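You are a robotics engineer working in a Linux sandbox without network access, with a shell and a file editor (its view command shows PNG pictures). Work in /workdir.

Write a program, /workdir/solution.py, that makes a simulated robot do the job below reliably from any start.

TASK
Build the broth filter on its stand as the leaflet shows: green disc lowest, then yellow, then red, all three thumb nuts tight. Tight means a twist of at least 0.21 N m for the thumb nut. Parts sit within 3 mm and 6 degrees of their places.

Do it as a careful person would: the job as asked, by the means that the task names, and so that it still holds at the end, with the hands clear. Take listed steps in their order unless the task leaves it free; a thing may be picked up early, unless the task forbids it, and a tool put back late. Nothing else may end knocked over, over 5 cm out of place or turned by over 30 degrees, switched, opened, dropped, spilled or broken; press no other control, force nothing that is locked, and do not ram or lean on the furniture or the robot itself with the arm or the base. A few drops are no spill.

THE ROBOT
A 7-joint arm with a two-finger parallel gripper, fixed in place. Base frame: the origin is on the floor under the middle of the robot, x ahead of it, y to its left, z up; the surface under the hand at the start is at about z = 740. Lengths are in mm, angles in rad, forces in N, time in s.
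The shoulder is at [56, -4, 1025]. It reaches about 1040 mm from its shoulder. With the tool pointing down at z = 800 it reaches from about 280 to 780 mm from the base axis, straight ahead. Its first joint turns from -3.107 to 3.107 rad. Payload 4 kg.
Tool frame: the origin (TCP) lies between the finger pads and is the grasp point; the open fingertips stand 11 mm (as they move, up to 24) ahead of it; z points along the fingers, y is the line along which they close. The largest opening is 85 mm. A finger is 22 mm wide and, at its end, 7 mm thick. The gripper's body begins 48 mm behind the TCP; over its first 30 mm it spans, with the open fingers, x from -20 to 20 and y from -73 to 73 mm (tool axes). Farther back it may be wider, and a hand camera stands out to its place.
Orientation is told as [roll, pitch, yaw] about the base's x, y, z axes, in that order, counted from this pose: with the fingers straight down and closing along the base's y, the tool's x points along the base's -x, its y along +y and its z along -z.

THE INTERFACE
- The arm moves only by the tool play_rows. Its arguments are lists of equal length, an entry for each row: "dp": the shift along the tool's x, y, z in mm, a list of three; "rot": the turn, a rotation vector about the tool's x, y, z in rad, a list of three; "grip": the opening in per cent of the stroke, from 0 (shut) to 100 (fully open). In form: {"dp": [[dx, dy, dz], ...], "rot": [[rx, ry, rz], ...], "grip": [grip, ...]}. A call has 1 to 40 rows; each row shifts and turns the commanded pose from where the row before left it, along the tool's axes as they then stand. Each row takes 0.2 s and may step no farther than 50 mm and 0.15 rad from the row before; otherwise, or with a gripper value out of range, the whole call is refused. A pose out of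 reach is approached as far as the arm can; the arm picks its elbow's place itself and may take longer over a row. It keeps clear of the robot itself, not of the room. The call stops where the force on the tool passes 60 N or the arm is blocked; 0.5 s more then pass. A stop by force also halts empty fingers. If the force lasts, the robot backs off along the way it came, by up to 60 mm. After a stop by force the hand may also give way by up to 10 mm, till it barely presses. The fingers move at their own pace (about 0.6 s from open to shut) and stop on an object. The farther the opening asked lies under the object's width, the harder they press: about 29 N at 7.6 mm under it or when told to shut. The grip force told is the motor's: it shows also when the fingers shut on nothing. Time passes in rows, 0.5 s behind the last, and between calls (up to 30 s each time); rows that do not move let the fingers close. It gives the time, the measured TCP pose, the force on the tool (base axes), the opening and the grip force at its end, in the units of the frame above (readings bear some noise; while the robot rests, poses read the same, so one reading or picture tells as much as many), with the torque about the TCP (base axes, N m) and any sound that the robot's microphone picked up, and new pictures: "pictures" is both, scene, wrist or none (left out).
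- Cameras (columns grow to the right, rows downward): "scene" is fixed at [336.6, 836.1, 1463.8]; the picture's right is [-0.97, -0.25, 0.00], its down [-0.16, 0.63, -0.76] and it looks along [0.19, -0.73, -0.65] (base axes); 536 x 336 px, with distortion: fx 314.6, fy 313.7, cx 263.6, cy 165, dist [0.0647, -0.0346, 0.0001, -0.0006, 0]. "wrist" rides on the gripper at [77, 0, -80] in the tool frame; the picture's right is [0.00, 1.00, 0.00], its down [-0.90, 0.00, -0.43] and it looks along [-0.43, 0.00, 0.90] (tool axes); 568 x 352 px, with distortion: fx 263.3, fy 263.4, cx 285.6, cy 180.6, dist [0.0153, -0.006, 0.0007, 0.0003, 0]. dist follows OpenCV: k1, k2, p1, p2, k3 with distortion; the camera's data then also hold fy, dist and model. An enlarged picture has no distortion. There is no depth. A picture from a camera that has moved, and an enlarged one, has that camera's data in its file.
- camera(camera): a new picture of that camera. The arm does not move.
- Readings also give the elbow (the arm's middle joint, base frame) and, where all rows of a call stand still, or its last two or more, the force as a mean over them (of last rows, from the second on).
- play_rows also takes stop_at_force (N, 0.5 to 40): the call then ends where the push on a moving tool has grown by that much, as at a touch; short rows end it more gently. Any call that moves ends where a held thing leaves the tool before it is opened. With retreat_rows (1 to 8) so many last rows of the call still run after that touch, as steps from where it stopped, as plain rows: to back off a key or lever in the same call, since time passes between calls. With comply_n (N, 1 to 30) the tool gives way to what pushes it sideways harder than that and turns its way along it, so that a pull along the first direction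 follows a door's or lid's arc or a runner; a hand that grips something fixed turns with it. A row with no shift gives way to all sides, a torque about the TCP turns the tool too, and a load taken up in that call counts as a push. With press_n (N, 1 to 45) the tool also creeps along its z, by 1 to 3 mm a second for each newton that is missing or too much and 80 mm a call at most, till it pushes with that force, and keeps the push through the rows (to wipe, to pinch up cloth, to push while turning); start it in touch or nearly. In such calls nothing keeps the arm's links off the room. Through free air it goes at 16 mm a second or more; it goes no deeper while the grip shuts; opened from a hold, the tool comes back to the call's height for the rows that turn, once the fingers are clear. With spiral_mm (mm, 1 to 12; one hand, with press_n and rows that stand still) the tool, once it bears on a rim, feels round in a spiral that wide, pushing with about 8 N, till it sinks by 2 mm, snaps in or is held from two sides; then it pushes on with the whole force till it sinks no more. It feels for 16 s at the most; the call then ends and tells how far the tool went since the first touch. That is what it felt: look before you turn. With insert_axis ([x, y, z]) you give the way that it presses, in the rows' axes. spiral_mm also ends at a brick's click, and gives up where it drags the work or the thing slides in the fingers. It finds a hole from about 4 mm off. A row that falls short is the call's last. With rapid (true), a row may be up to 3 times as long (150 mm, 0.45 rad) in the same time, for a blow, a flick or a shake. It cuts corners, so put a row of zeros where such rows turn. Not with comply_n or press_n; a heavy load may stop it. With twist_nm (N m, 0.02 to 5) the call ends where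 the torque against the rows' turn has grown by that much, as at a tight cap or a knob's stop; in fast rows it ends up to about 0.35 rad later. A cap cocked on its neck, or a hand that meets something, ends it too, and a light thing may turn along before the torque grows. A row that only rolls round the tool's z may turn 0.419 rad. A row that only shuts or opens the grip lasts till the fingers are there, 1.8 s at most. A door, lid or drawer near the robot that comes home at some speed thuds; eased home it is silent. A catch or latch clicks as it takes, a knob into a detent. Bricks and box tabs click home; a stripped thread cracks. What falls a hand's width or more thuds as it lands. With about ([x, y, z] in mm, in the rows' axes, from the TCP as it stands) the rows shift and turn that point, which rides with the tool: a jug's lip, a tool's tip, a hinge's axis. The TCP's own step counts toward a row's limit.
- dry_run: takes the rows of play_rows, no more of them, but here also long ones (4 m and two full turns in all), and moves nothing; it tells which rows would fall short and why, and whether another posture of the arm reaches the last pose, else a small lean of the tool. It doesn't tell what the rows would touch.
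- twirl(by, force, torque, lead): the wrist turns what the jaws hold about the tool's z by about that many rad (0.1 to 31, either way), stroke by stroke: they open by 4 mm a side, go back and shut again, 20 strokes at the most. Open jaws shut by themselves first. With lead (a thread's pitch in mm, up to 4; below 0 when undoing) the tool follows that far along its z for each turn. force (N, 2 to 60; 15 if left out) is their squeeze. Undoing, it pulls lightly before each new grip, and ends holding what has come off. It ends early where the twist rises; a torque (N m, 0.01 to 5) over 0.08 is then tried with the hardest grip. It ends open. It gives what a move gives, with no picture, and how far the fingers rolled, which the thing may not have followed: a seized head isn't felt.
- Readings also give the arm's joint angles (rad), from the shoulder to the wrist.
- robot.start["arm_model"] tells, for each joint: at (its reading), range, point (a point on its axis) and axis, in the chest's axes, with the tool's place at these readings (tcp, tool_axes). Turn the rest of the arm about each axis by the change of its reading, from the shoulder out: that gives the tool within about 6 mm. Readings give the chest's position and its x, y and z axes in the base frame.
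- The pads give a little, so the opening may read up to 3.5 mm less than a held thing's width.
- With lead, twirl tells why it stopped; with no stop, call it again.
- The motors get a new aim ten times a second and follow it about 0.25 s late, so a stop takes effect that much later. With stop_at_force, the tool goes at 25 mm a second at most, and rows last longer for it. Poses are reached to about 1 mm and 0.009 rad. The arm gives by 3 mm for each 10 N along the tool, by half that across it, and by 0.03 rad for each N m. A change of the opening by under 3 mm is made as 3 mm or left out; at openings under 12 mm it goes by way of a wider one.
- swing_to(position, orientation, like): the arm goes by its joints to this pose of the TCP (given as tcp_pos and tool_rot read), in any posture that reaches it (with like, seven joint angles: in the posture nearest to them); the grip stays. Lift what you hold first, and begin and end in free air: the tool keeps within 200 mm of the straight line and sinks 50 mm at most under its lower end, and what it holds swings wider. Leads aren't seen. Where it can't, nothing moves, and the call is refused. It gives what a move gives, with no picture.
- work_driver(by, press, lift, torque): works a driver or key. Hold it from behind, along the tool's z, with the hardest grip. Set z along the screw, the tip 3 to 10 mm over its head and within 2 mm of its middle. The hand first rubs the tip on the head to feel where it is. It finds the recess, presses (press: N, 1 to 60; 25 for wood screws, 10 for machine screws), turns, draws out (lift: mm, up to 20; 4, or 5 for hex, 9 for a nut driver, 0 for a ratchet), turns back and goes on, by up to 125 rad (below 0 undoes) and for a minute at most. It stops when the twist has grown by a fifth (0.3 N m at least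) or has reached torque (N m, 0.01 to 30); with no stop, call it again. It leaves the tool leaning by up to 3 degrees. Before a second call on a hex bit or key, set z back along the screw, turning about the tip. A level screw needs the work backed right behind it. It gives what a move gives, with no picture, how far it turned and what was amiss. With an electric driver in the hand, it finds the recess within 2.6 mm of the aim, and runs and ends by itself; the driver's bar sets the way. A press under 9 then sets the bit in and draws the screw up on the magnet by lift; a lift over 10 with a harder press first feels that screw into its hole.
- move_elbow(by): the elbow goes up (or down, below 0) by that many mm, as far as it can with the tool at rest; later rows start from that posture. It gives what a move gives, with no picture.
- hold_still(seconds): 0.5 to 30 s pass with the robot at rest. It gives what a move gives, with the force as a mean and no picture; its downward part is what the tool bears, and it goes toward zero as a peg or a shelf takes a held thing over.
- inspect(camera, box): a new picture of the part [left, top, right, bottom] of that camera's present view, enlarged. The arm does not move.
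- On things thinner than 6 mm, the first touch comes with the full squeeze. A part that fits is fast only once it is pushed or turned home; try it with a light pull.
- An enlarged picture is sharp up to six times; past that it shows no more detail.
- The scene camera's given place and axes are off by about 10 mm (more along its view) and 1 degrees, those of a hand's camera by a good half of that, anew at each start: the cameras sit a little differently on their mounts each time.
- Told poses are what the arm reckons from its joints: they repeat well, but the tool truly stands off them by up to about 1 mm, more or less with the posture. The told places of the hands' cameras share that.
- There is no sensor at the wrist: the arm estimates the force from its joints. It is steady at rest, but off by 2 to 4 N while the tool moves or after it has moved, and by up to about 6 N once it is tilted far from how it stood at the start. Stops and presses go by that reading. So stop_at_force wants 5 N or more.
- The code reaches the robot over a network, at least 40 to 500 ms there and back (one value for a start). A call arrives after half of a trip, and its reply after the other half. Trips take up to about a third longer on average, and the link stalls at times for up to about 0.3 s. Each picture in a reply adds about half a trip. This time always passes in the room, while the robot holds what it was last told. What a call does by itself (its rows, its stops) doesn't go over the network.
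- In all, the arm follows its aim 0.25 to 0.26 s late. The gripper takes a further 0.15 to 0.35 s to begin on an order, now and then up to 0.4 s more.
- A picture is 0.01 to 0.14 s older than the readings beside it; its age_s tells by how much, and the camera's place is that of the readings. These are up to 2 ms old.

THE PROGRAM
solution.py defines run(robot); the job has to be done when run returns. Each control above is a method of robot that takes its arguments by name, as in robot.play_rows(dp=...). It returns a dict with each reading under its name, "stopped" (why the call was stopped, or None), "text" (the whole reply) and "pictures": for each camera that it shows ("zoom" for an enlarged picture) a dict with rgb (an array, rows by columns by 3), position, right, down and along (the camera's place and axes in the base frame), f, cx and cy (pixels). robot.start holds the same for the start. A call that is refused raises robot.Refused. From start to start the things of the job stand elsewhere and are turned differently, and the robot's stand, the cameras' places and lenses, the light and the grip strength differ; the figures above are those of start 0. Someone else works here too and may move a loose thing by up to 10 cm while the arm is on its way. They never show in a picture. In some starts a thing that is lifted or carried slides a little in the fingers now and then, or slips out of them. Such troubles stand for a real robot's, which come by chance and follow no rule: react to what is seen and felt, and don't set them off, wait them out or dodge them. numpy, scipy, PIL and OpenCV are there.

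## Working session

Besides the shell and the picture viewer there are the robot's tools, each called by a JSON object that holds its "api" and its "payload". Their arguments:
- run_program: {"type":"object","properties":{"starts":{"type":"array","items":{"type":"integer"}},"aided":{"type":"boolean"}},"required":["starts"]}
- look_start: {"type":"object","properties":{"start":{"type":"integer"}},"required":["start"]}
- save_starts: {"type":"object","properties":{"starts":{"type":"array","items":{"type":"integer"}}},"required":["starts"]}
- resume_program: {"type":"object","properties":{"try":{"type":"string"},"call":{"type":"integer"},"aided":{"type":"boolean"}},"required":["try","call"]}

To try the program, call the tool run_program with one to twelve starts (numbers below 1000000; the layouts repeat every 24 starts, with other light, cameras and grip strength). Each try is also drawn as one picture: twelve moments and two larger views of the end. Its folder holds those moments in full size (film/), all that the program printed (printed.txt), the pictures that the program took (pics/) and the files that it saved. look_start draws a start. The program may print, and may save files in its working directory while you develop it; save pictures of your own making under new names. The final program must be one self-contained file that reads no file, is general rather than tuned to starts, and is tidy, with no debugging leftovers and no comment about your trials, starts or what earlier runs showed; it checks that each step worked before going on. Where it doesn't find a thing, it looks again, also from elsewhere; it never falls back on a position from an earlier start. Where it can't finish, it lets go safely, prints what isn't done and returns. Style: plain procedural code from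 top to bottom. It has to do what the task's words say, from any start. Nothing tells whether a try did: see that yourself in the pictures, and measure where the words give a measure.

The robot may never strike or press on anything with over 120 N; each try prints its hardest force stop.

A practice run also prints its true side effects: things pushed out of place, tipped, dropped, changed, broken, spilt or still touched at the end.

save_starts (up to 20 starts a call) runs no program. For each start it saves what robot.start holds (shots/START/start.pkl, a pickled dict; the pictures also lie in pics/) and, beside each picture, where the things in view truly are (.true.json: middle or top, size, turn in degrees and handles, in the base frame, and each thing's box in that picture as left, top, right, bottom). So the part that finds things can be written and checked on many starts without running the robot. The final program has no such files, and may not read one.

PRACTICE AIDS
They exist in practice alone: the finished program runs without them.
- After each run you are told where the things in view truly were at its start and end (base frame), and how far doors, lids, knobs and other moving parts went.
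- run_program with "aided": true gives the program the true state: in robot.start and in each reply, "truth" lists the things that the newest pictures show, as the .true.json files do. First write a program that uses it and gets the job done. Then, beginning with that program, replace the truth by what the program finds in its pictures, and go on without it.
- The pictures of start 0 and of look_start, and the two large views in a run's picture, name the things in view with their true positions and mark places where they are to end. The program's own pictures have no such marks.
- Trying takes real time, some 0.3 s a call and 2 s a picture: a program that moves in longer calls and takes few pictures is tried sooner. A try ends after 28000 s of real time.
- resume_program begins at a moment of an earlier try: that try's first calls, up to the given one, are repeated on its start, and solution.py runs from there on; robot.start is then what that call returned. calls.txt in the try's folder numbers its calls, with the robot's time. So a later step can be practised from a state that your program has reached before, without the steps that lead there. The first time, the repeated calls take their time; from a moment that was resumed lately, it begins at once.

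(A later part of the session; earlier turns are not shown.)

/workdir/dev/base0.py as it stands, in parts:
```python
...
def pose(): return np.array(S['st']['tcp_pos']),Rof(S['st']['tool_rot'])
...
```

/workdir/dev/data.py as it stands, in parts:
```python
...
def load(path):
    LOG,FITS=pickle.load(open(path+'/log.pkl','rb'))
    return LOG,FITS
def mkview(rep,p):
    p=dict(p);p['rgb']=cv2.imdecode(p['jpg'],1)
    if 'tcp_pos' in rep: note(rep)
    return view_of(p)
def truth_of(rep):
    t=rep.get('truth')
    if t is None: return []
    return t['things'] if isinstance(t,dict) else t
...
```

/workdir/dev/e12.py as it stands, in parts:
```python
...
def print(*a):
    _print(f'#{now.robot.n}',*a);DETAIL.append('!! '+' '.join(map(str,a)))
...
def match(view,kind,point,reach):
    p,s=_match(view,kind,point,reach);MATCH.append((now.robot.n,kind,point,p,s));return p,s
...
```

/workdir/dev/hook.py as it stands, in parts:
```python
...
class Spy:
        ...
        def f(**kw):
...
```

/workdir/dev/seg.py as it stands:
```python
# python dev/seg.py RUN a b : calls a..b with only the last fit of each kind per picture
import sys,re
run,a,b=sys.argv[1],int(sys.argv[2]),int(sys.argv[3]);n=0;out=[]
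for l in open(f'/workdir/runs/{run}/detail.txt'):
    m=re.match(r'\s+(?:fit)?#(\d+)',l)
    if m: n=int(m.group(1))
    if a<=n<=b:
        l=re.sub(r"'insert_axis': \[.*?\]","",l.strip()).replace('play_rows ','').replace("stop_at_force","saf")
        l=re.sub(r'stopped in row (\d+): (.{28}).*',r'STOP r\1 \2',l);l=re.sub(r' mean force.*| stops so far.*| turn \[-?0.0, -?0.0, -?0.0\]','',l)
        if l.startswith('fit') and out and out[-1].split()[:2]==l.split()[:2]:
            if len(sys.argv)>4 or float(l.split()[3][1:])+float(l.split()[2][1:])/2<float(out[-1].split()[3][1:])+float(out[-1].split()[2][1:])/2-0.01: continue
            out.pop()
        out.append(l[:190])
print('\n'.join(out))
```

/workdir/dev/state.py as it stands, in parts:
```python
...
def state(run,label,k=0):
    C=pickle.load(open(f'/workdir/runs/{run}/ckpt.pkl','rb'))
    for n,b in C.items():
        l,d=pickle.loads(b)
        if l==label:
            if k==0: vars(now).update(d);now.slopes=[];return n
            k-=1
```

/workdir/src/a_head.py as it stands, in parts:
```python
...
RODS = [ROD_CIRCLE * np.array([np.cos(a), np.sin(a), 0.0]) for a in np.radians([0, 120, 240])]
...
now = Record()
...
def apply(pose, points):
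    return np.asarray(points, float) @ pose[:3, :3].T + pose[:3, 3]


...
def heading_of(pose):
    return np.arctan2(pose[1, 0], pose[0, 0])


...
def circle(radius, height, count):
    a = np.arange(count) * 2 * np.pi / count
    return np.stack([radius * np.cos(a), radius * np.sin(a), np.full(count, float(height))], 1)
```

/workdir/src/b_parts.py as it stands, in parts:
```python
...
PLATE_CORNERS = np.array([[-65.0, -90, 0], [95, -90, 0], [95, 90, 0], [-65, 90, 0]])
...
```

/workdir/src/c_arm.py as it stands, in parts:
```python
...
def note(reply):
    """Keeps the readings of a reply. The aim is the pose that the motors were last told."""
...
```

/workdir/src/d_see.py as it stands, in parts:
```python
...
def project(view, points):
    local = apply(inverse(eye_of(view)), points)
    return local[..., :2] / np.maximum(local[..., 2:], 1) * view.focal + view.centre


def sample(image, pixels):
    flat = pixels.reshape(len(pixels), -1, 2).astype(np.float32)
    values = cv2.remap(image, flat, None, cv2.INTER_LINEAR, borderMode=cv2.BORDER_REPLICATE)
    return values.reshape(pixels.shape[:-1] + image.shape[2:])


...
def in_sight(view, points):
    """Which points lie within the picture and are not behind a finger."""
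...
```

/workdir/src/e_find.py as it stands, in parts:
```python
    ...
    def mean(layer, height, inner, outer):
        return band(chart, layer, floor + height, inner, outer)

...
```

View /workdir/runs/039_start13/film.png

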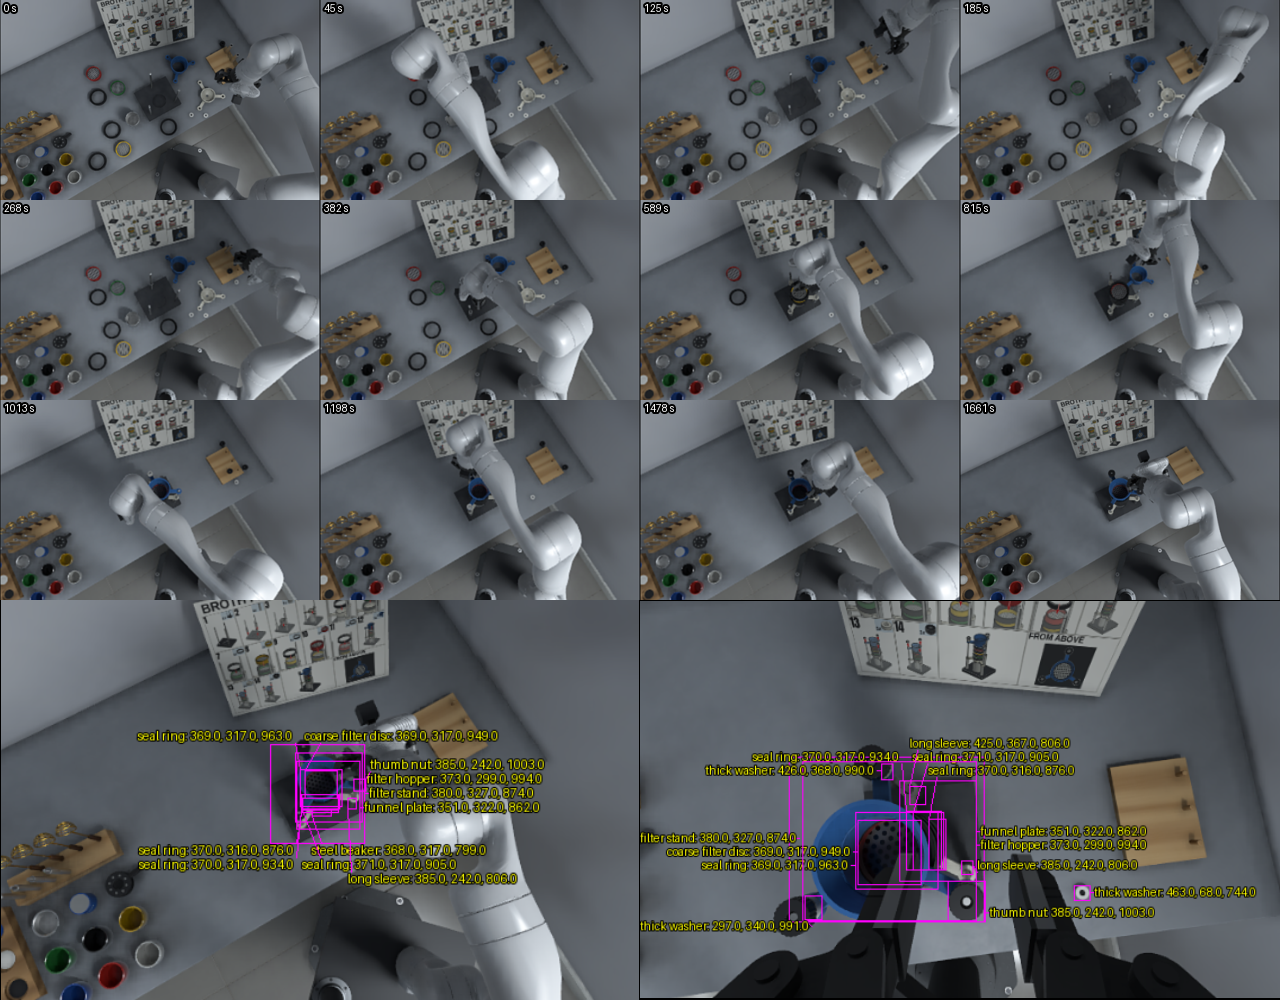

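```bash
cd /workdir && python dev/seg.py 039_start13 426 439; sed -n '/^def has_its_colour/,/^def /p;/^def certainty/,/^def /p;/^def edge_score(/,/^def /p;/^def best_shift/,/^def /p' src/*.py; cat dev/seatstat.py | head -30
```

```text
fit#426 washer q0.82 e0.68 at [569.7, -26.0, 775.3] moved [-0.1, -0.1, -0.1]
!! DROP washer at [460.0, 126.0, 1009.0]
#427 t1038.9 n12  p[362.5, 180.4, 1045.6] F[-1.5, -1.2, -0.1] g33.9 q3=-0.007 heard: thud
!! washer: the washer is not in the fingers; trying again.
#428 t1040.1 n1  p[362.5, 180.0, 1066.5] F[-1.3, 0.1, -2.2] g33.9 q3=-0.009
#429 t1046.6 n23  p[365.9, 332.0, 1131.0] F[-2.0, -3.2, -1.2] g33.9 q3=0.326
#431 t1052.0 n18  p[325.4, 275.2, 1120.7] F[-1.8, -1.0, -0.1] g33.9 q3=0.122
#433 t1055.3 n8  p[368.9, 308.7, 1130.4] F[-2.4, -0.5, 0.1] g33.9 q3=0.265
#435 t1059.5 n12  p[380.8, 317.6, 1131.0] F[-3.1, -1.6, 0.4] g33.9 q3=0.063
fit#436 stand q0.55 e0.50 at [368.4, 320.7, 740.0] moved [0.0, -0.0, -0.0]
#437 t1070.6 n35  p[386.0, 261.9, 1156.7] F[-2.8, -1.1, -0.8] g33.9 q3=1.004
fit#438 washer q0.43 e0.55 at [388.3, 245.2, 986.4] moved [-0.0, 0.1, 0.2] turn [-0.1, 0.0, 0.0]
== 16 call 438 t 1070.6
#439 t1076.1 swing_to n0  p[386.4, 260.9, 1156.6] F[-2.9, -0.9, -0.3] g33.9 q3=0.017
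def edge_score(view, kind, pose):
    """How well a part's edges lie on a picture's: about 0.6 where it is there, and 0.2 where it is not."""
    return edge_scores(view, kind, pose, pose[None], 0.35)[0]


def certainty(view, kind, pose):
def certainty(view, kind, pose):
    """How well those edges of a part fit that run the way in which they fit worst: a mere line scores nothing."""
    (matches,), (along,) = edge_matches(view, kind, pose, pose[None], 0.4)
    weights = (along @ circle(1, 0, 12)[:6, :2].T) ** 8 + 1e-9
    return (matches @ weights / weights.sum(0)).min()


def best_shift(view, kind, pose, reach, axes=(X, Y)):
def best_shift(view, kind, pose, reach, axes=(X, Y)):
    """The pose, shifted along two axes by up to reach, at which a part's edges fit best; the nearer the likelier."""
    step = max(0.5, reach / 14)
    while True:
        grid = np.arange(-np.ceil(reach / step), np.ceil(reach / step) + 1) * step
        shifts = np.array([a * axes[0] + b * axes[1] for a in grid for b in grid])
        trials = np.array([shift(s) @ pose for s in shifts])
        scores = edge_scores(view, kind, pose, trials, 0.55 * step)
        pose = trials[(scores * (1 - 0.06 * np.linalg.norm(shifts, axis=1) / reach)).argmax()]
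        if step <= 0.5:
            return pose
        reach, step = 1.5 * step, max(0.5, step / 2.5)


def middle_of(kind, pose):
def has_its_colour(view, kind, pose, table):
    """Whether a picture shows a part's colour where it would lie; table is the tone of the bare table."""
    radius, low, high = {"washer": (8, 2, 6), "nut": (10, 7, 14), "ring": (39, 4, 14), "hopper": (35, 10, 40),
                         "funnel": (33, 5, 20), "beaker": (25, 20, 70), "sleeve": (6, 10, 75)}.get(kind, (34, 6, 20))
    points = apply(pose, np.vstack([circle(radius, height, 24) for height in (low, high)]))
    points = points[in_sight(view, points)]
    if len(points) < 12:
        return False
    tone = np.median(sample(np.log(view.rgb.astype(np.float32) + 6), project(view, points)), axis=0) - table
    hue = tone[:2] - tone[1:]
    nearest = min(HUES, key=lambda name: np.linalg.norm(hue - HUES[name]))
    if kind in ("green", "yellow", "red", "hopper"):
        return nearest == {"hopper": "blue"}.get(kind, kind)
    low, high = {"washer": (-0.25, 9), "funnel": (-0.25, 9), "nut": (-9, 0.15), "ring": (-9, -0.3)}.get(kind, (-9, 9))
    return nearest in ("grey", "wood") and low < tone.mean() < high


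def match(view, kind, point, reach):
import glob,re,sys,numpy as np
from collections import defaultdict
S=defaultdict(list)
for p in sorted(glob.glob('/workdir/runs/'+sys.argv[1])):
    L=open(p+'/detail.txt').read().split('\n');s=p.split('start')[1];step=-1
    for i,l in enumerate(L):
        if l.startswith('=='): step=int(l.split()[1])
        m=re.match(r'   fit#(\d+) (\w+) q([\d.]+) e([\d.]+) at \[(.*?)\]',l)
        if not m or step<0: continue
        nxt=L[i+1] if i+1<len(L) else ''
        n,k,q,e=int(m[1]),m[2],float(m[3]),float(m[4])
        if nxt.startswith('==') and step<16: S['sits '+k].append((e,q,s,n))
        elif 'fit#' not in nxt and f'fit#{n} ' in L[i-1] and L[i-1].split()[1]!=k: S[('nut ' if step>15 and k!='rods' else 'seat ')+k].append((e,q,s,n))
        elif 'fit#' not in nxt and 'fit#' not in L[i-1] and 'play' in nxt and float(m[5].split(',')[2])<760: S['sight '+k].append((e,q,s,n))
for k in sorted(S):
    L=sorted(S[k]);print(k,len(L),'med e%.2f q%.2f'%tuple(np.median([l[:2] for l in L],0)),' '.join(f'{l[2]}:{l[3]}={l[0]:.2f}/{l[1]:.2f}' for l in L[:4]))
```

```bash
cd /workdir && cat src/e_find.py
```

```text
# ---------------------------------------------------------------- finding things

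# Colours as log ratios of red to green and of green to blue, with the table's grey at zero.
HUES = {"red": (0.75, 0.03), "green": (-0.44, 0.37), "yellow": (0.16, 0.68), "blue": (-0.57, -0.41),
        "wood": (0.24, 0.37), "grey": (0.0, 0.02)}


def layers_of(view):
    """A picture's lightness and its likeness to each colour, and where the fingers leave it free."""
    rows, columns = view.rgb.shape[:2]
    pixels = np.stack(np.meshgrid(np.arange(1.5, columns, 4), np.arange(1.5, rows, 4)), -1)
    rays = np.dstack([(pixels - view.centre) / view.focal, np.ones(pixels.shape[:2])])
    free = cv2.resize(in_sight(view, apply(eye_of(view), 400 * rays)).astype(np.float32), (columns, rows))
    tone = np.log(cv2.GaussianBlur(view.rgb.astype(np.float32), (0, 0), 0.6) + 6)
    tone -= np.median(tone[free > 0.5][::7], axis=0)
    hue = cv2.GaussianBlur(tone[..., :2] - tone[..., 1:], (0, 0), 0.7)
    layers = {name: np.exp(-((hue - np.float32(at)) ** 2).sum(-1) / (2 * 0.17 ** 2)) for name, at in HUES.items()}
    layers["light"] = np.clip(tone.mean(-1), -2.2, 0.7)
    layers["plate"] = layers["grey"] * np.clip(2 - np.abs(layers["light"] + 0.68) / 0.2, 0, 1)
    return layers, free


def chart_of(views, middle, reach, step):
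    """A square map round a place, onto which the views are laid at any height."""
    ticks = np.arange(-reach, reach + step, step)
    return Record(views=views, layers=[layers_of(view) for view in views], step=step, laid={},
                  places=np.stack(np.meshgrid(middle[0] + ticks, middle[1] + ticks), -1))


def laid(chart, layer, height):
    """The sum of the views' layers on the level plane at a height, and how many views see each place."""
    if (layer, height) not in chart.laid:
        (x, y), total = chart.places[0, 0], 0
        plane = np.array([[chart.step, 0, x], [0, chart.step, y], [0, 0, TABLE + height], [0, 0, 1]])
        for view, (layers, free) in zip(chart.views, chart.layers):
            lens = np.array([[view.focal[0], 0, view.centre[0]], [0, view.focal[1], view.centre[1]], [0, 0, 1]])
            total = total + cv2.warpPerspective(
                np.dstack([layers[layer] * free, free]), lens @ inverse(eye_of(view))[:3] @ plane,
                chart.places.shape[:2], flags=cv2.INTER_LINEAR | cv2.WARP_INVERSE_MAP)
        chart.laid[layer, height] = total
    return chart.laid[layer, height]


def offsets_of(chart, reach):
    """The offsets from a stencil's middle, as complex numbers."""
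    ticks = np.arange(-np.ceil(reach / chart.step) - 1, np.ceil(reach / chart.step) + 2) * chart.step
    return ticks[None, :] + 1j * ticks[:, None]


def mean_under(chart, layer, height, stencil):
    """For each place, a layer's mean under a stencil; not a number where too little of it is seen."""
    sums = laid(chart, layer, height)
    stencil = (stencil / stencil.sum()).astype(np.float32)
    total = cv2.filter2D(sums, -1, stencil, borderType=cv2.BORDER_CONSTANT)
    covered = cv2.filter2D(np.minimum(sums[..., 1], 1), -1, stencil, borderType=cv2.BORDER_CONSTANT)
    return np.where(covered > 0.7, total[..., 0] / np.maximum(total[..., 1], 0.1), np.nan)


def band(chart, layer, height, inner, outer):
    """A layer's mean between two radii round each place."""
    at = offsets_of(chart, outer)
    stencil = np.clip(np.minimum(np.abs(at) - inner + (inner == 0) * 9, outer - np.abs(at)) / chart.step + 0.5, 0, 1)
    return mean_under(chart, layer, height, stencil)


def edge_field(chart, height):
    """The edges on a level plane as complex numbers: the angle is twice that of the way across them."""
    sums = laid(chart, "light", height)
    light = sums[..., 0] / np.maximum(sums[..., 1], 0.1)
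    slope = (cv2.Sobel(light, -1, 1, 0) + 1j * cv2.Sobel(light, -1, 0, 1)) / 8
    return slope ** 2 / (np.abs(slope) ** 2 + 0.03 ** 2)


def rim(chart, height, radius):
    """How much of a circle round each place shows as an edge."""
    edge, at = edge_field(chart, height), offsets_of(chart, radius + 4)
    stencil = np.exp(-0.5 * ((np.abs(at) - radius) / chart.step) ** 2)
    stencil = stencil * np.exp(2j * np.angle(at)) / stencil.sum()
    return cv2.filter2D(edge.real, -1, stencil.real) + cv2.filter2D(edge.imag, -1, stencil.imag)


def bar(chart, height):
    """How much each place looks like the middle of a lying sleeve, whose sides end where it does, and its heading."""
    edge = edge_field(chart, height) * cv2.erode(np.minimum(laid(chart, "light", height)[..., 1], 1), np.ones((3, 3)))
    headings, scores = np.radians(np.arange(0, 180, 6)), []
    for heading in headings:
        at = offsets_of(chart, 24) * np.exp(-1j * heading)
        lengthwise = -(edge * np.exp(-2j * heading)).real.astype(np.float32)

        def means(length, width, places):
            stencil = ((np.abs(at.real) < length / 2) & (np.abs(at.imag) < width / 2)).astype(np.float32)
            mean = cv2.filter2D(lengthwise, -1, stencil / stencil.sum())
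            steps = np.round(np.array(places) * np.exp(1j * heading) / chart.step)
            return np.array([np.roll(mean, (-int(step.imag), -int(step.real)), (0, 1)) for step in steps])

        flanks = means(26, 6, [along + 1j * side for along in (-27, 0, 27) for side in (-8, 8)])
        beyond, ends = means(20, 22, [-58, 58]), means(7, 12, [-43, 43])
        scores.append((flanks.min(0) + flanks.mean(0)) / 2 - np.maximum(beyond.max(0), 0) - 0.4 * ends.mean(0))
    return np.max(scores, axis=0), headings[np.argmax(scores, axis=0)]


def three_ears(chart, ear):
    """From a map of single ears: the weakest of three round each place, and the heading of one."""
    ear = cv2.dilate(np.nan_to_num(ear, nan=0).astype(np.float32), np.ones((3, 3), np.uint8))
    best, headings = np.full_like(ear, -1), np.zeros_like(ear)
    for heading in np.radians(np.arange(0, 120, 2)):
        steps = np.round(apply(turn(Z * heading), RODS) / chart.step).astype(int)
        score = np.min([np.roll(ear, (-y, -x), (0, 1)) for x, y, _ in steps], axis=0)
        headings[score > best], best = heading, np.maximum(score, best)
    return best, headings


def oblong(chart, layer, height, length, width):
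    """How well a rectangle of a layer stands out round each place, and the heading of its length."""
    at, scores = offsets_of(chart, np.hypot(length, width) / 2 + 30), []
    headings = np.radians(np.arange(0, 180, 6))
    for heading in headings:
        local = at * np.exp(-1j * heading)
        outside = np.maximum(np.abs(local.real) - length / 2, np.abs(local.imag) - width / 2)
        inner = np.minimum(mean_under(chart, layer, height, outside < 0),
                           mean_under(chart, layer, height, (outside < 0) & (outside > -16)))
        scores.append(inner - mean_under(chart, layer, height, (outside > 0) & (outside < 20)))
    scores = np.nan_to_num(scores, nan=-1)
    return scores.max(0), headings[scores.argmax(0)]


def likeness(chart, kind, floor):
    """For each place, how much it looks like a part standing at height floor (1 is clearly), and its heading."""
    def mean(layer, height, inner, outer):
        return band(chart, layer, floor + height, inner, outer)

    heading = np.zeros(chart.places.shape[:2])
    if kind in ("green", "yellow", "red"):
        signs = [(mean(kind, 24, 31, 37) - mean(kind, 13, 0, 20)) / 0.35, mean("grey", 13, 0, 16) / 0.4]
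    elif kind == "ring":
        wall = mean("light", 12, 33, 41)
        signs = [(mean("light", 2, 0, 20) - wall) / 0.45, (mean("light", 9, 52, 60) - wall) / 0.45,
                 mean("grey", 12, 33, 41) / 0.5]
    elif kind == "hopper":
        ear, heading = three_ears(chart, mean("blue", 22, 6, 11))
        signs = [mean("blue", 50, 33, 43) / 0.5, ear / 0.35]
    elif kind == "funnel":
        top = mean("light", 11, 6.5, 10.5)
        ear, heading = three_ears(chart, top - np.maximum(mean("light", 10, 0, 3.5), mean("light", 4, 16, 21)))
        signs = [ear / 0.2, (mean("light", 18, 8, 35) - mean("light", 5, 44, 60)) / 0.2]
    elif kind == "beaker":
        inside = mean("light", 82, 20, 27)
        signs = [rim(chart, floor + 82, 29.5) / 0.45, (mean("light", 82, 29, 33) - inside) / 0.12,
                 mean("grey", 82, 0, 36) / 0.6, (inside + 1.4) / 0.4]
    elif kind == "sleeve":
        top = mean("light", 85, 6, 8.5)
        signs = [(top - mean("light", 85, 0, 3)) / 0.6, (top + 0.9) / 0.4]
    elif kind == "stand":
        signs, heading = oblong(chart, "plate", floor + PLATE_TOP, 160, 180)
        signs = [signs / 0.4]
    else:
        signs, heading = oblong(chart, "wood", floor + BLOCK_TOP, *BLOCK)
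        signs = [signs / 0.4]
    signs = np.nan_to_num(signs, nan=0)
    return np.minimum(signs.min(0), 1.3) * (0.8 + 0.1 * np.clip(signs[0], 0, 4)), heading


def peaks_of(chart, score, heading, spacing, least, floor):
    """The highest places of a map, best first, as (score, pose)."""
    size, score = 2 * int(spacing / chart.step) + 1, score.astype(np.float32)
    peaks = np.nonzero((score >= cv2.dilate(score, np.ones((size, size), np.uint8))) & (score > least))
    found = [(score[at], shift([*chart.places[at], TABLE + floor]) @ turn(Z * heading[at])) for at in zip(*peaks)]
    return sorted(found, key=lambda one: -one[0])


def candidates(chart, kind, floor=0.0, least=0.5):
    """The likeliest places of a kind of part, best first, as (likeness, pose)."""
    score, heading = likeness(chart, kind, floor)
    chart.laid = {}
    return peaks_of(chart, score, heading, 18 if kind == "sleeve" else 50, least, floor)


def best_views(views, kind, pose, count):
    """Those views that show most of a part, nearest first."""
    cloud = apply(pose, SHAPES[kind].cloud)
    worth = [in_sight(view, cloud).mean() ** 3 * view.focal[0] / np.linalg.norm(eye_of(view)[:3, 3] - pose[:3, 3])
             for view in views]
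    return [views[i] for i in np.argsort(worth)[::-1][:count] if worth[i] > 0.3 * max(worth)]


def fit_standing(views, kind, pose, reach):
    """The pose of a part that stands upright within reach of a pose, and how well its edges fit."""
    spin = 0.1 if kind in ("funnel", "hopper", "stand", "block") else 0
    if kind != "stand" or reach < 8:
        pose = best_shift(views[0], kind, pose, reach)
    for blur in (2.5, 1.0) if spin else ():
        trials = np.array([pose @ shift([x * blur, y * blur, 0]) @ turn(Z * a * blur / 70)
                           for x in range(-4, 5) for y in range(-4, 5) for a in range(-4, 5)])
        pose = trials[sum(edge_scores(view, kind, pose, trials, 0.7 * blur) for view in views).argmax()]
    return fit(views, kind, pose, [3, 3, 0, 0, 0, spin])


def is_taken(pose, radius, others):
    """Whether a round part at a pose would lie within one of some other things."""
    for other in others:
        local = apply(inverse(other.pose), pose[:3, 3])
        if other.kind == "block":
            inside = np.all(np.abs(local[:2]) < np.array(BLOCK) / 2 + radius * 0.3) and local[2] < BLOCK_TOP / 2
        else:
            part = SHAPES[other.kind]
            inside = (np.linalg.norm(part.cloud[:, :2] - local[:2], axis=1).min() < 0.75 * radius
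                      or any(np.linalg.norm((local - b.at)[:2]) < b.outline[:, 0].max() for b in part.bodies))
        if inside:
            return True
    return False


def spot(chart, kind, known, count, floor=0.0):
    """Up to count upright things of a kind that a chart shows besides the known ones, on the table or the block."""
    block, found = [thing for thing in known if thing.kind == "block"], []
    for score, pose in candidates(chart, kind, floor):
        if (not 250 < np.linalg.norm(pose[:2, 3]) < 980 or is_taken(pose, 9 if kind == "sleeve" else 30, known)
                or (floor and not is_taken(shift(-Z * floor) @ pose, 0, block))):
            continue
        for guess in [pose @ turn(Z * half) @ shift(-X * 15) for half in (0, np.pi)] if kind == "stand" else [pose]:
            views = best_views(chart.views, kind, guess, 3)
            guess, quality = fit_standing(views, kind, guess, 2 * chart.step + 2)
            if kind == "stand":
                trials = np.array([shift([x, y, 0]) @ guess for x in range(-6, 7, 2) for y in range(-6, 7, 2)])
                quality = np.mean([edge_scores(view, "rods", guess, trials, 1).max() for view in views]) + quality / 4
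            found.append(loose(kind, guess, worth=score * quality))
        if len(found) >= count + 4:
            break
    return best_of([thing for thing in found if thing.worth > 0.33], 14)[:count]


def best_of(things, spacing):
    """Some finds, best first, without those that a better one stands in the way of."""
    chosen = []
    for thing in sorted(things, key=lambda thing: -thing.worth):
        if not is_taken(thing.pose, spacing, chosen):
            chosen.append(thing)
    return chosen


# ---------------------------------------------------------------- finding things that lie anyhow

TILTS = {"sleeve": (0, 90), "beaker": (0, 90, 180), "hopper": (0, 25, 100, 180), "funnel": (0, 25, 155, 180),
         "nut": (0, 30, 60, 90, 120, 150, 180)}


def size_of(kind):
    return np.hypot(SHAPES[kind].radius, SHAPES[kind].height / 2)


def flipped(kind, pose):
    """The pose of a part that lies in the same place the other way up."""
    return pose @ shift(Z * SHAPES[kind].height) @ turn(X * np.pi)


def levelled(kind, pose):
    """A pose turned about the part's middle till its axis is upright or level, whichever is nearer."""
    middle, excess = middle_of(kind, pose), tilt_of(pose) - np.round(tilt_of(pose) / (np.pi / 2)) * np.pi / 2
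    return shift(middle) @ turn(unit(np.cross(pose[:3, 2], Z)) * excess) @ shift(-middle) @ pose


def point_under(view, pixel, height):
    eye = eye_of(view)
    ray = eye[:3, :3] @ np.r_[(pixel - view.centre) / view.focal, 1]
    return eye[:3, 3] + ray * (height - eye[2, 3]) / min(ray[2], -0.05)


def floors_at(point):
    """The heights of the level tops that a thing may rest on round a point."""
    if point[2] > TABLE + 70:
        return [point[2]]
    floors = [TABLE]
    for thing in things_of("block") + things_of("stand"):
        local = apply(inverse(thing.pose), point)[:2]
        if thing.kind == "block":
            top, outside = BLOCK_TOP, (np.abs(local) - np.array(BLOCK) / 2).max()
        else:
            top, outside = PLATE_TOP, (np.abs(local - PLATE_CORNERS.mean(0)[:2]) - [80, 90]).max()
        floors = floors * int(outside > -24) + [TABLE + top] * int(outside < 12)
    return floors


def unexplained(view):
    """Where a photo shows neither a finger nor a known thing."""
    free = layers_of(view)[1]
    for thing in now.things:
        for body in SHAPES[thing.kind].bodies:
            rims = np.vstack([body.at + circle(radius + 2, height, 16) for radius, height in body.outline])
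            pixels = np.clip(project(view, apply(thing.pose, rims)), -4000, 4000).astype(np.int32)
            cv2.fillConvexPoly(free, cv2.convexHull(pixels), 0)
    return free


def strayed_by(point):
    """How far a point lies outside the area that the things span; endless where the arm cannot take a thing."""
    if not 240 < np.linalg.norm(point[:2]) < 1000:
        return np.inf
    return max(0.0, (now.area[:, :2] @ point[:2] + now.area[:, 2]).max())


def lying_sleeves(view):
    """Rough poses of sleeves that a photo may show lying, likeliest first."""
    chart = chart_of([view], point_under(view, view.centre, TABLE), 420, 2.0)
    chart.layers = [(chart.layers[0][0], unexplained(view))]
    found = peaks_of(chart, *bar(chart, 12), 30, 0.5, 12)
    return [pose @ turn(Y * np.pi / 2) @ shift(-Z * SHAPES["sleeve"].height / 2) for _, pose in found
            if strayed_by(pose[:3, 3]) < 250]


def strangers(view, kind):
    """Places where a photo shows something of a part's size that no known thing accounts for, with a score."""
    du, dv = slopes_of(view, 1)
    strength = (du ** 2 + dv ** 2).sum(-1)
    weight = cv2.erode(unexplained(view), np.ones((3, 3))) / (strength + max(0.04, 40 * np.median(strength)))
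    middle = point_under(view, view.centre, TABLE)
    sigma = 0.5 * size_of(kind) * view.focal[0] / np.linalg.norm(middle - eye_of(view)[:3, 3])
    uu, uv, vv = (cv2.GaussianBlur((a * b).sum(-1) * weight, (0, 0), sigma) for a, b in ((du, du), (du, dv), (dv, dv)))
    corner = (uu + vv) / 2 - np.hypot((uu - vv) / 2, uv)
    peaks = (corner >= cv2.dilate(corner, np.ones((2 * int(1.5 * sigma) + 1,) * 2))) & (corner > 0.02)
    alone = corner - 0.9 * cv2.GaussianBlur(corner, (0, 0), 4 * sigma)
    found = []
    for at in zip(*np.nonzero(peaks)):
        point = point_under(view, np.array(at[::-1], float), TABLE + 0.4 * size_of(kind))
        if strayed_by(point) < 250:
            found.append((alone[at] * (1 - strayed_by(point) / 500), point))
    return sorted(found, key=lambda one: -one[0])


def has_its_colour(view, kind, pose, table):
    """Whether a picture shows a part's colour where it would lie; table is the tone of the bare table."""
    radius, low, high = {"washer": (8, 2, 6), "nut": (10, 7, 14), "ring": (39, 4, 14), "hopper": (35, 10, 40),
                         "funnel": (33, 5, 20), "beaker": (25, 20, 70), "sleeve": (6, 10, 75)}.get(kind, (34, 6, 20))
    points = apply(pose, np.vstack([circle(radius, height, 24) for height in (low, high)]))
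    points = points[in_sight(view, points)]
    if len(points) < 12:
        return False
    tone = np.median(sample(np.log(view.rgb.astype(np.float32) + 6), project(view, points)), axis=0) - table
    hue = tone[:2] - tone[1:]
    nearest = min(HUES, key=lambda name: np.linalg.norm(hue - HUES[name]))
    if kind in ("green", "yellow", "red", "hopper"):
        return nearest == {"hopper": "blue"}.get(kind, kind)
    low, high = {"washer": (-0.25, 9), "funnel": (-0.25, 9), "nut": (-9, 0.15), "ring": (-9, -0.3)}.get(kind, (-9, 9))
    return nearest in ("grey", "wood") and low < tone.mean() < high


def match(view, kind, point, reach):
    """The attitude and place at which a part fits a picture best round a point, and how certain that is."""
    size, guesses = size_of(kind), []
    ticks = np.linspace(-reach, reach, 11)
    shifts = np.array([shift([x, y, 0]) for x in ticks for y in ticks])
    for floor in floors_at(point):
        place = point_under(view, project(view, point), floor + 0.4 * size) if point[2] > floor else point
        for tilt in np.radians(TILTS.get(kind, (0, 30, 60, 90))):
            count = max(1, round((16 if size > 30 else 12) * np.sin(tilt)))
            for heading in np.arange(count) * 2 * np.pi / count:
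                for spin in np.radians(range(0, 120, 60 if count > 1 else 12) if kind in EARED else [0]):
                    pose = turn(Z * heading) @ turn(Y * tilt) @ turn(Z * spin)
                    pose = rested(kind, shift(place - middle_of(kind, pose)) @ pose, floor)
                    scores = edge_scores(view, kind, pose, shifts @ pose, max(0.13 * reach, 0.09 * size))
                    guesses.append((scores.max(), count == 1, shifts[scores.argmax()] @ pose, floor))
    guesses.sort(key=lambda guess: -guess[0])
    best = (-1, None)
    for _, level, pose, floor in guesses[:5] + [guess for guess in guesses[5:] if guess[1]][:3]:
        spreads = [0.17 * size] * 2 + [0] + [0 if level else 0.16] * 2 + [0.16 * (kind in EARED or not level)]
        pose, score = home_in([view], kind, pose, np.eye(4), spreads, floor)
        score = (score + certainty(view, kind, pose)) / 2 + 0.06 * level + 0.06 * (pose[2, 2] > 0)
        best = max(best, (score, pose), key=lambda one: one[0])
    pose = flipped(kind, best[1]) if kind in SYMMETRIC and best[1][2, 2] < 0 else best[1]
    return pose, certainty(view, kind, pose)
```

```bash
cd /workdir && cat dev/data.py dev/state.py dev/ed.py; sed -n '/^def view_of/,/^def sample/p' src/d_see.py
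```

```text
import pickle,glob,sys,numpy as np,cv2
sys.path.insert(0,'/workdir')
src=''.join(open(f).read() for f in sorted(glob.glob('/workdir/src/*.py')))
exec(compile(src,'src','exec'))
now.doubt=0.8;now.slopes=[];now.things=[];now.held=None
KIND={"filter stand":"stand","steel beaker":"beaker","funnel plate":"funnel","seal ring":"ring","fine filter disc":"green","medium filter disc":"yellow","coarse filter disc":"red","filter hopper":"hopper","long sleeve":"sleeve","thick washer":"washer","thumb nut":"nut"}
def load(path):
    LOG,FITS=pickle.load(open(path+'/log.pkl','rb'))
    return LOG,FITS
def mkview(rep,p):
    p=dict(p);p['rgb']=cv2.imdecode(p['jpg'],1)
    if 'tcp_pos' in rep: note(rep)
    return view_of(p)
def truth_of(rep):
    t=rep.get('truth')
    if t is None: return []
    return t['things'] if isinstance(t,dict) else t
def survey(s):
    path=[p for r in('008','009','010') for p in glob.glob(f'/workdir/runs/{r}_start{s}')][0]
    LOG,_=load(path);views=[];zooms=[];T=[];start=None
    now.mount=np.eye(4)
    for n,name,kw,rep,pics in LOG:
        if 'tcp_pos' in rep: note(rep)
        for t in truth_of(rep):
            if not any(t['name']==u['name'] and np.linalg.norm(np.array(t['centre'])-u['centre'])<5 for u in T): T.append(t)
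        if name=='start': start=(rep,pics);learn_arm(rep)
        if name=='camera': views.append(mkview(rep,pics['wrist']))
        if name=='inspect': zooms.append(mkview(rep,pics['zoom']))
    return views,zooms,T,start
def true_pose(t):
    k=KIND[t['name']];c=np.array(t['centre'],float);a=np.radians(t['yaw']+90)
    if k in('funnel','hopper'):
        # bbox centre is 19 mm toward the ear at yaw+90
        c=c-19*np.array([np.cos(a),np.sin(a),0])
    if k=='stand': c=c-15*np.array([np.cos(a),np.sin(a),0])
    c[2]=t['foot_top_z'][0]
    return k,shift(c)@turn(Z*a)
learn_arm(pickle.load(open('/workdir/shots/0/start.pkl','rb')))
exec(open('/workdir/dev/data.py').read())
def state(run,label,k=0):
    C=pickle.load(open(f'/workdir/runs/{run}/ckpt.pkl','rb'))
    for n,b in C.items():
        l,d=pickle.loads(b)
        if l==label:
            if k==0: vars(now).update(d);now.slopes=[];return n
            k-=1
def sub(f,a,b,n=1):
    f='/workdir/src/'+f if '/' not in f else f
    s=open(f).read();assert a in s,(f,a);open(f,'w').write(s.replace(a,b) if n==0 else s.replace(a,b,n))
def redef(f,name,code):
    "replace top-level function name with code"
    import re
    f='/workdir/src/'+f if '/' not in f else f
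    s=open(f).read();i=s.index('def '+name+'(')
    m=re.search(r'\n\n\n(?=\S)',s[i:]);j=i+m.start() if m else len(s.rstrip('\n'))
    code=code.strip('\n')
    open(f,'w').write(s[:i]+code+s[j:] if code else s[:i].rstrip('\n')+s[j:])
def view_of(picture):
    """An undistorted picture with its camera's data."""
    focal = np.array([picture["f"], picture.get("fy", picture["f"])])
    centre = np.array([picture["cx"], picture["cy"]]) - 0.5
    rgb = np.asarray(picture["rgb"])
    if picture.get("dist") is not None:
        lens = np.array([[focal[0], 0, centre[0]], [0, focal[1], centre[1]], [0, 0, 1]])
        maps = cv2.initUndistortRectifyMap(lens, np.array(picture["dist"], float), None, lens,
                                           rgb.shape[1::-1], cv2.CV_32FC1)
        rgb = cv2.remap(rgb, *maps, cv2.INTER_LINEAR, borderMode=cv2.BORDER_REPLICATE)
    told = shift(picture["position"])
    told[:3, :3] = Rotation.from_matrix(np.array([picture[k] for k in ("right", "down", "along")]).T).as_matrix()
    return Record(rgb=rgb, tone=np.log(rgb.astype(np.float32) + 20), focal=focal, centre=centre, told=told,
                  tool=now.pose, gap=now.gap, covers=covers())


def eye_of(view):
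    """The true pose of a view's camera."""
    return view.told @ now.mount


def project(view, points):
    local = apply(inverse(eye_of(view)), points)
    return local[..., :2] / np.maximum(local[..., 2:], 1) * view.focal + view.centre


def sample(image, pixels):
```

```bash
cd /workdir && cat > dev/t_col.py <<'EOF'
exec(open('/workdir/dev/data.py').read())
import re
for path in sorted(glob.glob('/workdir/runs/039*')+glob.glob('/workdir/runs/036*')):
    LOG,FITS=load(path);L=open(path+'/detail.txt').read().split('\n');ns=[]
    for i,l in enumerate(L[:-1]):
        m=re.match(r'   fit#(\d+) washer',l)
        if m and L[i+1].startswith('=='): ns.append(int(m[1]))
    ph=[(n,mkview(rep,p['wrist'])) for n,name,kw,rep,p in LOG[:12] if name=='camera']
    table=np.median(np.log(ph[0][1].rgb[::4, ::4].reshape(-1, 3) + 6.0), axis=0);out=[]
    for n,name,kw,rep,p in LOG:
        if 'tcp_pos' in rep: note(rep)
        if n in ns:
            F=[f for f in FITS if f[0]==n and f[1]=='washer'][-1];now.mount=F[5];v=mkview(rep,list(p.values())[0])
            pts=apply(F[3],circle(8.5,8,24));pts=pts[in_sight(v,pts)]
            tone=np.median(sample(np.log(v.rgb.astype(np.float32)+6),project(v,pts)),axis=0)-table;hue=tone[:2]-tone[1:]
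            out.append(f'{n}:{len(pts)} {hue.round(2).tolist()} {tone.mean():.1f}')
    print(path[-11:],' | '.join(out))
    del LOG
EOF
python dev/t_col.py
```

```text
Traceback (most recent call last):
  File "/workdir/dev/t_col.py", line 8, in <module>
    ph=[(n,mkview(rep,p['wrist'])) for n,name,kw,rep,p in LOG[:12] if name=='camera']
           ~~~~~~^^^^^^^^^^^^^^^^
  File "<string>", line 13, in mkview
  File "src", line 522, in view_of
AttributeError: 'types.SimpleNamespace' object has no attribute 'pose'
```

```bash
cd /workdir && cat runs/039_start9/printed.txt | head -8; grep -n "conf\|study" runs/039_start9/detail.txt | tail -8; python - <<'EOF'
exec(open('/workdir/dev/data.py').read())
LOG,FITS=load('/workdir/runs/039_start9');last=None;k=0
for m,name,kw,rep,pics in LOG:
    if pics:
        W=[t for t in truth_of(rep) if t['name']=='filter hopper']
        if W and m>280 and name=='camera' and k<8: print(m,W[0]['centre'],W[0]['tilt'],W[0]['yaw'],W[0]['foot_top_z']);k+=1
EOF
```

```text
#184 DROP green at [154.0, 571.0, 1032.0]
#185 green: the green is not in the fingers; trying again.
#302 DROP hopper at [508.0, 289.0, 1147.0]
#303 hopper: the hopper is not in the fingers; trying again.
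#422 hopper: no hopper was found; trying again.
#529 hopper: no hopper was found; trying again.
#641 hopper: no hopper was found; trying again.
#751 hopper: no hopper was found; trying again.
136:   conf washer [749.0, 136.0, 743.0] tilt 0 True
137:   conf nut [598.0, -104.0, 748.0] tilt 0 True
138:   conf washer [843.0, 44.0, 743.0] tilt 0 True
139:   conf nut [692.0, -137.0, 748.0] tilt 0 True
140:   conf nut [477.0, -68.0, 754.0] tilt 81 False
142:   conf nut [474.0, -63.0, 754.0] tilt 81 False
146:   conf nut [754.0, -78.0, 748.0] tilt 0 True
411:   conf green [157.0, 571.0, 753.0] tilt 0 True
322 [509.0, 353.0, 778.0] 99 -31.0 [674.0, 882.0]
332 [509.0, 353.0, 778.0] 99 -31.0 [674.0, 882.0]
338 [509.0, 353.0, 778.0] 99 -31.0 [674.0, 882.0]
346 [509.0, 353.0, 778.0] 99 -31.0 [674.0, 882.0]
352 [509.0, 353.0, 778.0] 99 -31.0 [674.0, 882.0]
359 [509.0, 353.0, 778.0] 99 -31.0 [674.0, 882.0]
365 [509.0, 353.0, 778.0] 99 -31.0 [674.0, 882.0]
371 [509.0, 353.0, 778.0] 99 -31.0 [674.0, 882.0]
```

```bash
cd /workdir && sed -i 's/^    ph=\[/    note(LOG[0][3]);ph=[/' dev/t_col.py && python dev/t_col.py; python dev/pics.py 2 1.0 039_start9:322 :332 :338 :346
```

```text
/036_start0 313:24 [0.01, 0.02] 0.1 | 325:24 [0.0, 0.01] 0.2 | 351:24 [-0.0, 0.02] 0.2 | 395:24 [-0.5, -0.41] -0.7 | 413:24 [-0.0, 0.01] 0.3
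036_start11 305:24 [0.02, 0.04] 0.3 | 355:24 [0.03, 0.03] 0.3 | 400:24 [0.02, 0.04] 0.1
036_start14 383:24 [0.01, 0.02] 0.4 | 630:24 [-0.02, 0.0] 0.7
036_start15 
036_start17 
/036_start3 78:24 [0.02, 0.03] 0.4 | 327:24 [0.02, 0.03] 0.4 | 345:24 [0.0, 0.01] 0.2 | 364:24 [0.02, 0.03] 0.5
/036_start5 336:24 [-0.53, -0.4] -0.2 | 358:24 [0.02, 0.05] 0.5 | 377:24 [0.02, 0.03] 0.1 | 394:24 [-0.0, 0.02] 0.1
/036_start6 428:24 [0.0, 0.03] 0.0 | 463:24 [0.01, -0.01] -0.1 | 548:24 [0.01, 0.03] 0.2
039_start10 
039_start12 370:24 [0.01, 0.03] 0.5 | 387:24 [0.02, 0.03] 0.2 | 405:24 [0.01, 0.02] 0.4
039_start13 400:24 [0.0, 0.05] 0.4 | 418:24 [0.0, 0.05] 0.3 | 438:24 [-0.53, -0.41] -0.2
039_start16 400:24 [-0.0, 0.02] 0.2 | 417:24 [0.0, 0.04] 0.4 | 434:24 [-0.01, 0.04] 0.4
039_start18 159:24 [0.01, 0.04] 0.8 | 781:24 [0.01, 0.04] 0.6 | 794:24 [0.01, 0.04] 0.7 | 805:24 [0.01, 0.04] 0.7 | 818:24 [0.01, 0.04] 0.6 | 832:24 [0.01, 0.04] 0.6 | 845:24 [0.01, 0.04] 0.6 | 858:24 [0.01, 0.04] 0.7 | 871:24 [0.01, 0.04] 0.7
039_start19 
/039_start2 341:24 [0.02, 0.01] 0.6 | 358:24 [0.0, -0.01] 0.2 | 402:24 [0.02, 0.05] 0.6
039_start20 
/039_start8 362:24 [0.02, 0.02] 0.5 | 379:24 [0.02, -0.0] 0.1 | 396:24 [0.02, 0.03] 0.5
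/039_start9 
```

View /tmp/m.png

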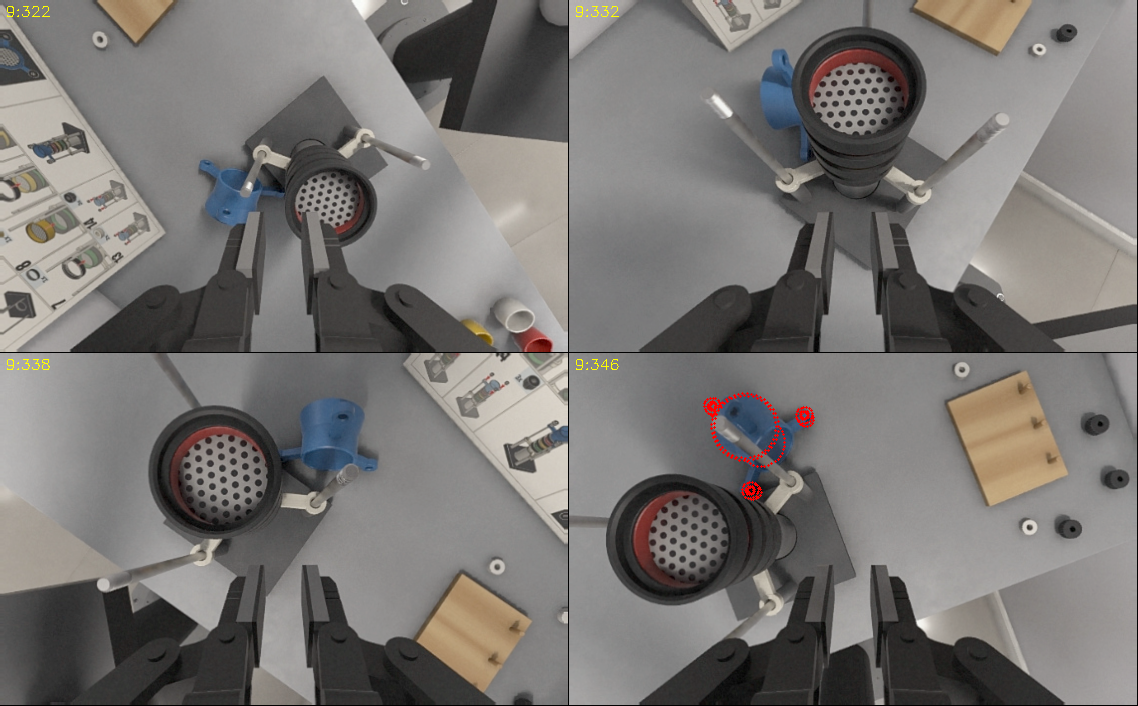

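```bash
cd /workdir && cat runs/039_start18/printed.txt | cut -c1-110 | head -12; grep -n "^==\|conf\|study" runs/039_start18/detail.txt | head -70 | cut -c1-150; python dev/pics.py 2 1.0 039_start18:781 :779 :777 :775
```

```text
#132 beaker: there is no clear way for the arm; trying again.
#136 beaker: the beaker is not in the fingers; trying again.
#351 beaker: no beaker was found; trying again.
#625 DROP ring at [41.0, 494.0, 950.0]
#626 ring: the ring is not in the fingers; trying again.
#637 ring: the ring is not in the fingers; trying again.
#755 washer: the washer cannot be reached as it lies; trying again.
#767 washer: the washer cannot be reached as it lies; trying again.
#781 washer: the washer cannot be reached as it lies; trying again.
#794 washer: the washer cannot be reached as it lies; trying again.
#805 washer: the washer cannot be reached as it lies; trying again.
#818 washer: the washer cannot be reached as it lies; trying again.
140:   conf washer [562.0, 45.0, 743.0] tilt 0 True
141:   conf washer [677.0, 6.0, 743.0] tilt 0 True
142:   conf nut [485.0, 47.0, 748.0] tilt 0 True
143:   conf nut [687.0, 173.0, 748.0] tilt 0 True
144:   conf nut [573.0, -74.0, 748.0] tilt 0 True
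148:   conf washer [450.0, 413.0, 743.0] tilt 0 True
149:== 0 call 68 t 142.3
178:== 1 call 87 t 184.1
207:== 2 call 106 t 226.9
235:== 3 call 124 t 263.7
285:== 3 call 159 t 341.3
301:   conf beaker [606.0, 532.0, 773.0] tilt 92 False
303:   conf beaker [607.0, 533.0, 773.0] tilt 91 False
311:   conf beaker [395.0, 178.0, 781.0] tilt 0 False
313:   conf beaker [400.0, 175.0, 781.0] tilt 0 False
325:   conf beaker [298.0, 723.0, 778.0] tilt 100 False
327:   conf beaker [298.0, 723.0, 778.0] tilt 100 False
338:   conf beaker [138.0, 180.0, 775.0] tilt 87 False
340:   conf beaker [138.0, 183.0, 775.0] tilt 83 False
345:   conf beaker [558.0, 83.0, 777.0] tilt 83 False
347:   conf beaker [558.0, 79.0, 777.0] tilt 85 False
372:   conf beaker [85.0, 410.0, 775.0] tilt 90 False
374:   conf beaker [86.0, 412.0, 775.0] tilt 93 False
386:   conf beaker [652.0, 94.0, 775.0] tilt 96 False
389:   conf beaker [654.0, 91.0, 775.0] tilt 95 False
410:   conf beaker [554.0, 58.0, 785.0] tilt 85 False
412:   conf beaker [555.0, 60.0, 785.0] tilt 85 False
425:   conf beaker [652.0, 103.0, 774.0] tilt 99 False
428:   conf beaker [648.0, 107.0, 774.0] tilt 100 False
438:== 3 call 357 t 615.7
457:   conf beaker [382.0, 160.0, 785.0] tilt 68 False
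459:   conf beaker [384.0, 157.0, 785.0] tilt 65 False
472:   conf beaker [298.0, 724.0, 778.0] tilt 100 False
475:   conf beaker [299.0, 722.0, 778.0] tilt 100 True
482:   study beaker [299.1, 720.6, 783.3] tilt 102 True true [([302.0, 719.0, 784.0], [732.0, 836.0], 103)]
530:   conf beaker [614.0, 135.0, 784.0] tilt 116 False
532:   conf beaker [618.0, 136.0, 784.0] tilt 122 False
539:   conf beaker [224.0, 161.0, 772.0] tilt 89 False
541:   conf beaker [220.0, 159.0, 772.0] tilt 89 False
549:   conf beaker [332.0, 426.0, 775.0] tilt 91 False
551:   conf beaker [330.0, 423.0, 775.0] tilt 96 False
574:   conf beaker [648.0, 110.0, 781.0] tilt 75 False
576:   conf beaker [648.0, 106.0, 781.0] tilt 80 False
581:   conf beaker [388.0, 349.0, 773.0] tilt 90 True
587:   study beaker [388.5, 350.0, 772.0] tilt 90 True true [([390.0, 348.0, 772.0], [727.0, 817.0], 90)]
691:== 4 call 564 t 955.2
734:== 5 call 583 t 990.2
773:== 6 call 600 t 1016.8
812:== 7 call 617 t 1045.2
838:== 7 call 630 t 1068.1
852:== 7 call 642 t 1090.5
893:== 8 call 661 t 1126.7
932:== 9 call 678 t 1152.0
942:   conf ring [125.0, 544.0, 749.0] tilt 0 True
943:   conf ring [19.0, 495.0, 749.0] tilt 0 True
984:== 10 call 705 t 1200.7
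1023:== 11 call 722 t 1225.5
1061:== 12 call 738 t 1250.3
1102:== 13 call 755 t 1278.0
1116:== 13 call 767 t 1300.0
1132:== 13 call 781 t 1337.1
1147:== 13 call 794 t 1364.1
1160:== 13 call 805 t 1387.2
1175:== 13 call 818 t 1415.7
1191:== 13 call 832 t 1445.7
1206:== 13 call 845 t 1475.4
1221:== 13 call 858 t 1503.8
1236:== 13 call 871 t 1531.6
```

```bash
cd /workdir && python dev/seg.py 039_start18 124 140; python - <<'EOF'
exec(open('/workdir/dev/state.py').read())
n=state('039_start18',13)
print(now.stand.pose[:3,3].round(),np.degrees(heading_of(now.stand.pose)),apply(now.stand.pose,RODS).round().tolist(),apply(now.stand.pose,PLATE_CORNERS).round().tolist())
for t in now.things:
    if t.seat is None: print(t.kind,t.pose[:3,3].round().tolist())
EOF
python dev/pics.py 2 1.0 039_start18:66 :68 :134 :781
```

```text
fit#124 sleeve q0.54 e0.44 at [303.5, 578.3, 764.4] moved [-0.5, 0.0, 0.3] turn [-0.1, 0.3, -0.0]
== 3 call 124 t 263.7
#125 t269.0 n17  p[424.9, 665.8, 880.5] F[-1.4, -1.8, -0.6] g82.5 q3=-0.476
fit#126 beaker q0.48 e0.62 at [428.0, 663.7, 740.0] moved [0.2, -0.3, 0.0]
#127 t270.4 n3  p[426.7, 662.3, 849.7] F[-2.3, 0.7, 1.1] g82.5 q3=-0.515
fit#128 beaker q0.40 e0.62 at [427.2, 663.8, 740.0] moved [0.2, 0.1, 0.0]
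#129 t272.6 n7 {'saf': 9} p[425.4, 663.0, 820.0] F[-1.9, 0.8, 0.9] g82.5 q3=-0.504
#130 t274.5 n1  p[425.5, 663.0, 820.2] F[-1.1, 0.8, 0.9] g63.5 q3=-0.504
#131 t275.9 n4  p[425.0, 663.5, 855.5] F[-0.1, -0.2, -1.8] g63.5 q3=-0.51
fit#132 beaker q0.37 e0.59 at [427.0, 664.8, 774.9] moved [0.0, -0.0, 0.0] turn [-0.1, -0.2, 0.0]
!! beaker: there is no clear way for the arm; trying again.
#133 t278.1 n1  p[424.9, 662.9, 879.6] F[-2.7, 0.8, -2.7] g63.5 q3=-0.511
#134 t281.0 n7  p[405.3, 632.1, 989.3] F[-1.3, 0.1, -2.1] g63.5 q3=-0.473
#135 t283.5 swing_to n0  p[404.7, 632.8, 991.1] F[-1.3, -0.8, -1.7] g36.0 q3=-0.016 heard: thud | stopped: the held thing left the tool; the commanded pose is now the measured one
#136 t292.5 n38  p[341.2, 482.7, 1123.2] F[-1.7, -0.1, -0.1] g0.0 q3=0.635
!! beaker: the beaker is not in the fingers; trying again.
#137 t293.6 n1  p[341.1, 483.0, 1122.9] F[-1.5, -0.1, -0.6] g8.0 q3=0.635
#138 t294.4 n1  p[332.0, 466.1, 1142.8] F[-1.0, 0.3, -1.2] g8.0 q3=0.642
#139 t296.9 swing_to n0  p[331.4, 466.2, 1143.6] F[-3.0, -0.6, -1.1] g8.0 q3=0.017
#140 t298.1 n3  p[317.3, 521.7, 1100.4] F[-0.3, -0.6, 0.0] g8.0 q3=0.024
[327. 506. 740.] -132.86177628384914 [[275.0, 451.0, 740.0], [401.0, 489.0, 740.0], [304.0, 579.0, 740.0]] [[305.0, 615.0, 740.0], [196.0, 498.0, 740.0], [328.0, 375.0, 740.0], [437.0, 493.0, 740.0]]
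block [607.0, 86.0, 740.0]
stand [327.0, 506.0, 740.0]
washer [565.0, 46.0, 740.0]
washer [677.0, 6.0, 740.0]
nut [486.0, 47.0, 740.0]
nut [687.0, 173.0, 740.0]
nut [573.0, -74.0, 740.0]
washer [451.0, 413.0, 740.0]
peg [598.0, 16.0, 752.0]
peg [637.0, 55.0, 752.0]
peg [675.0, 94.0, 752.0]
```

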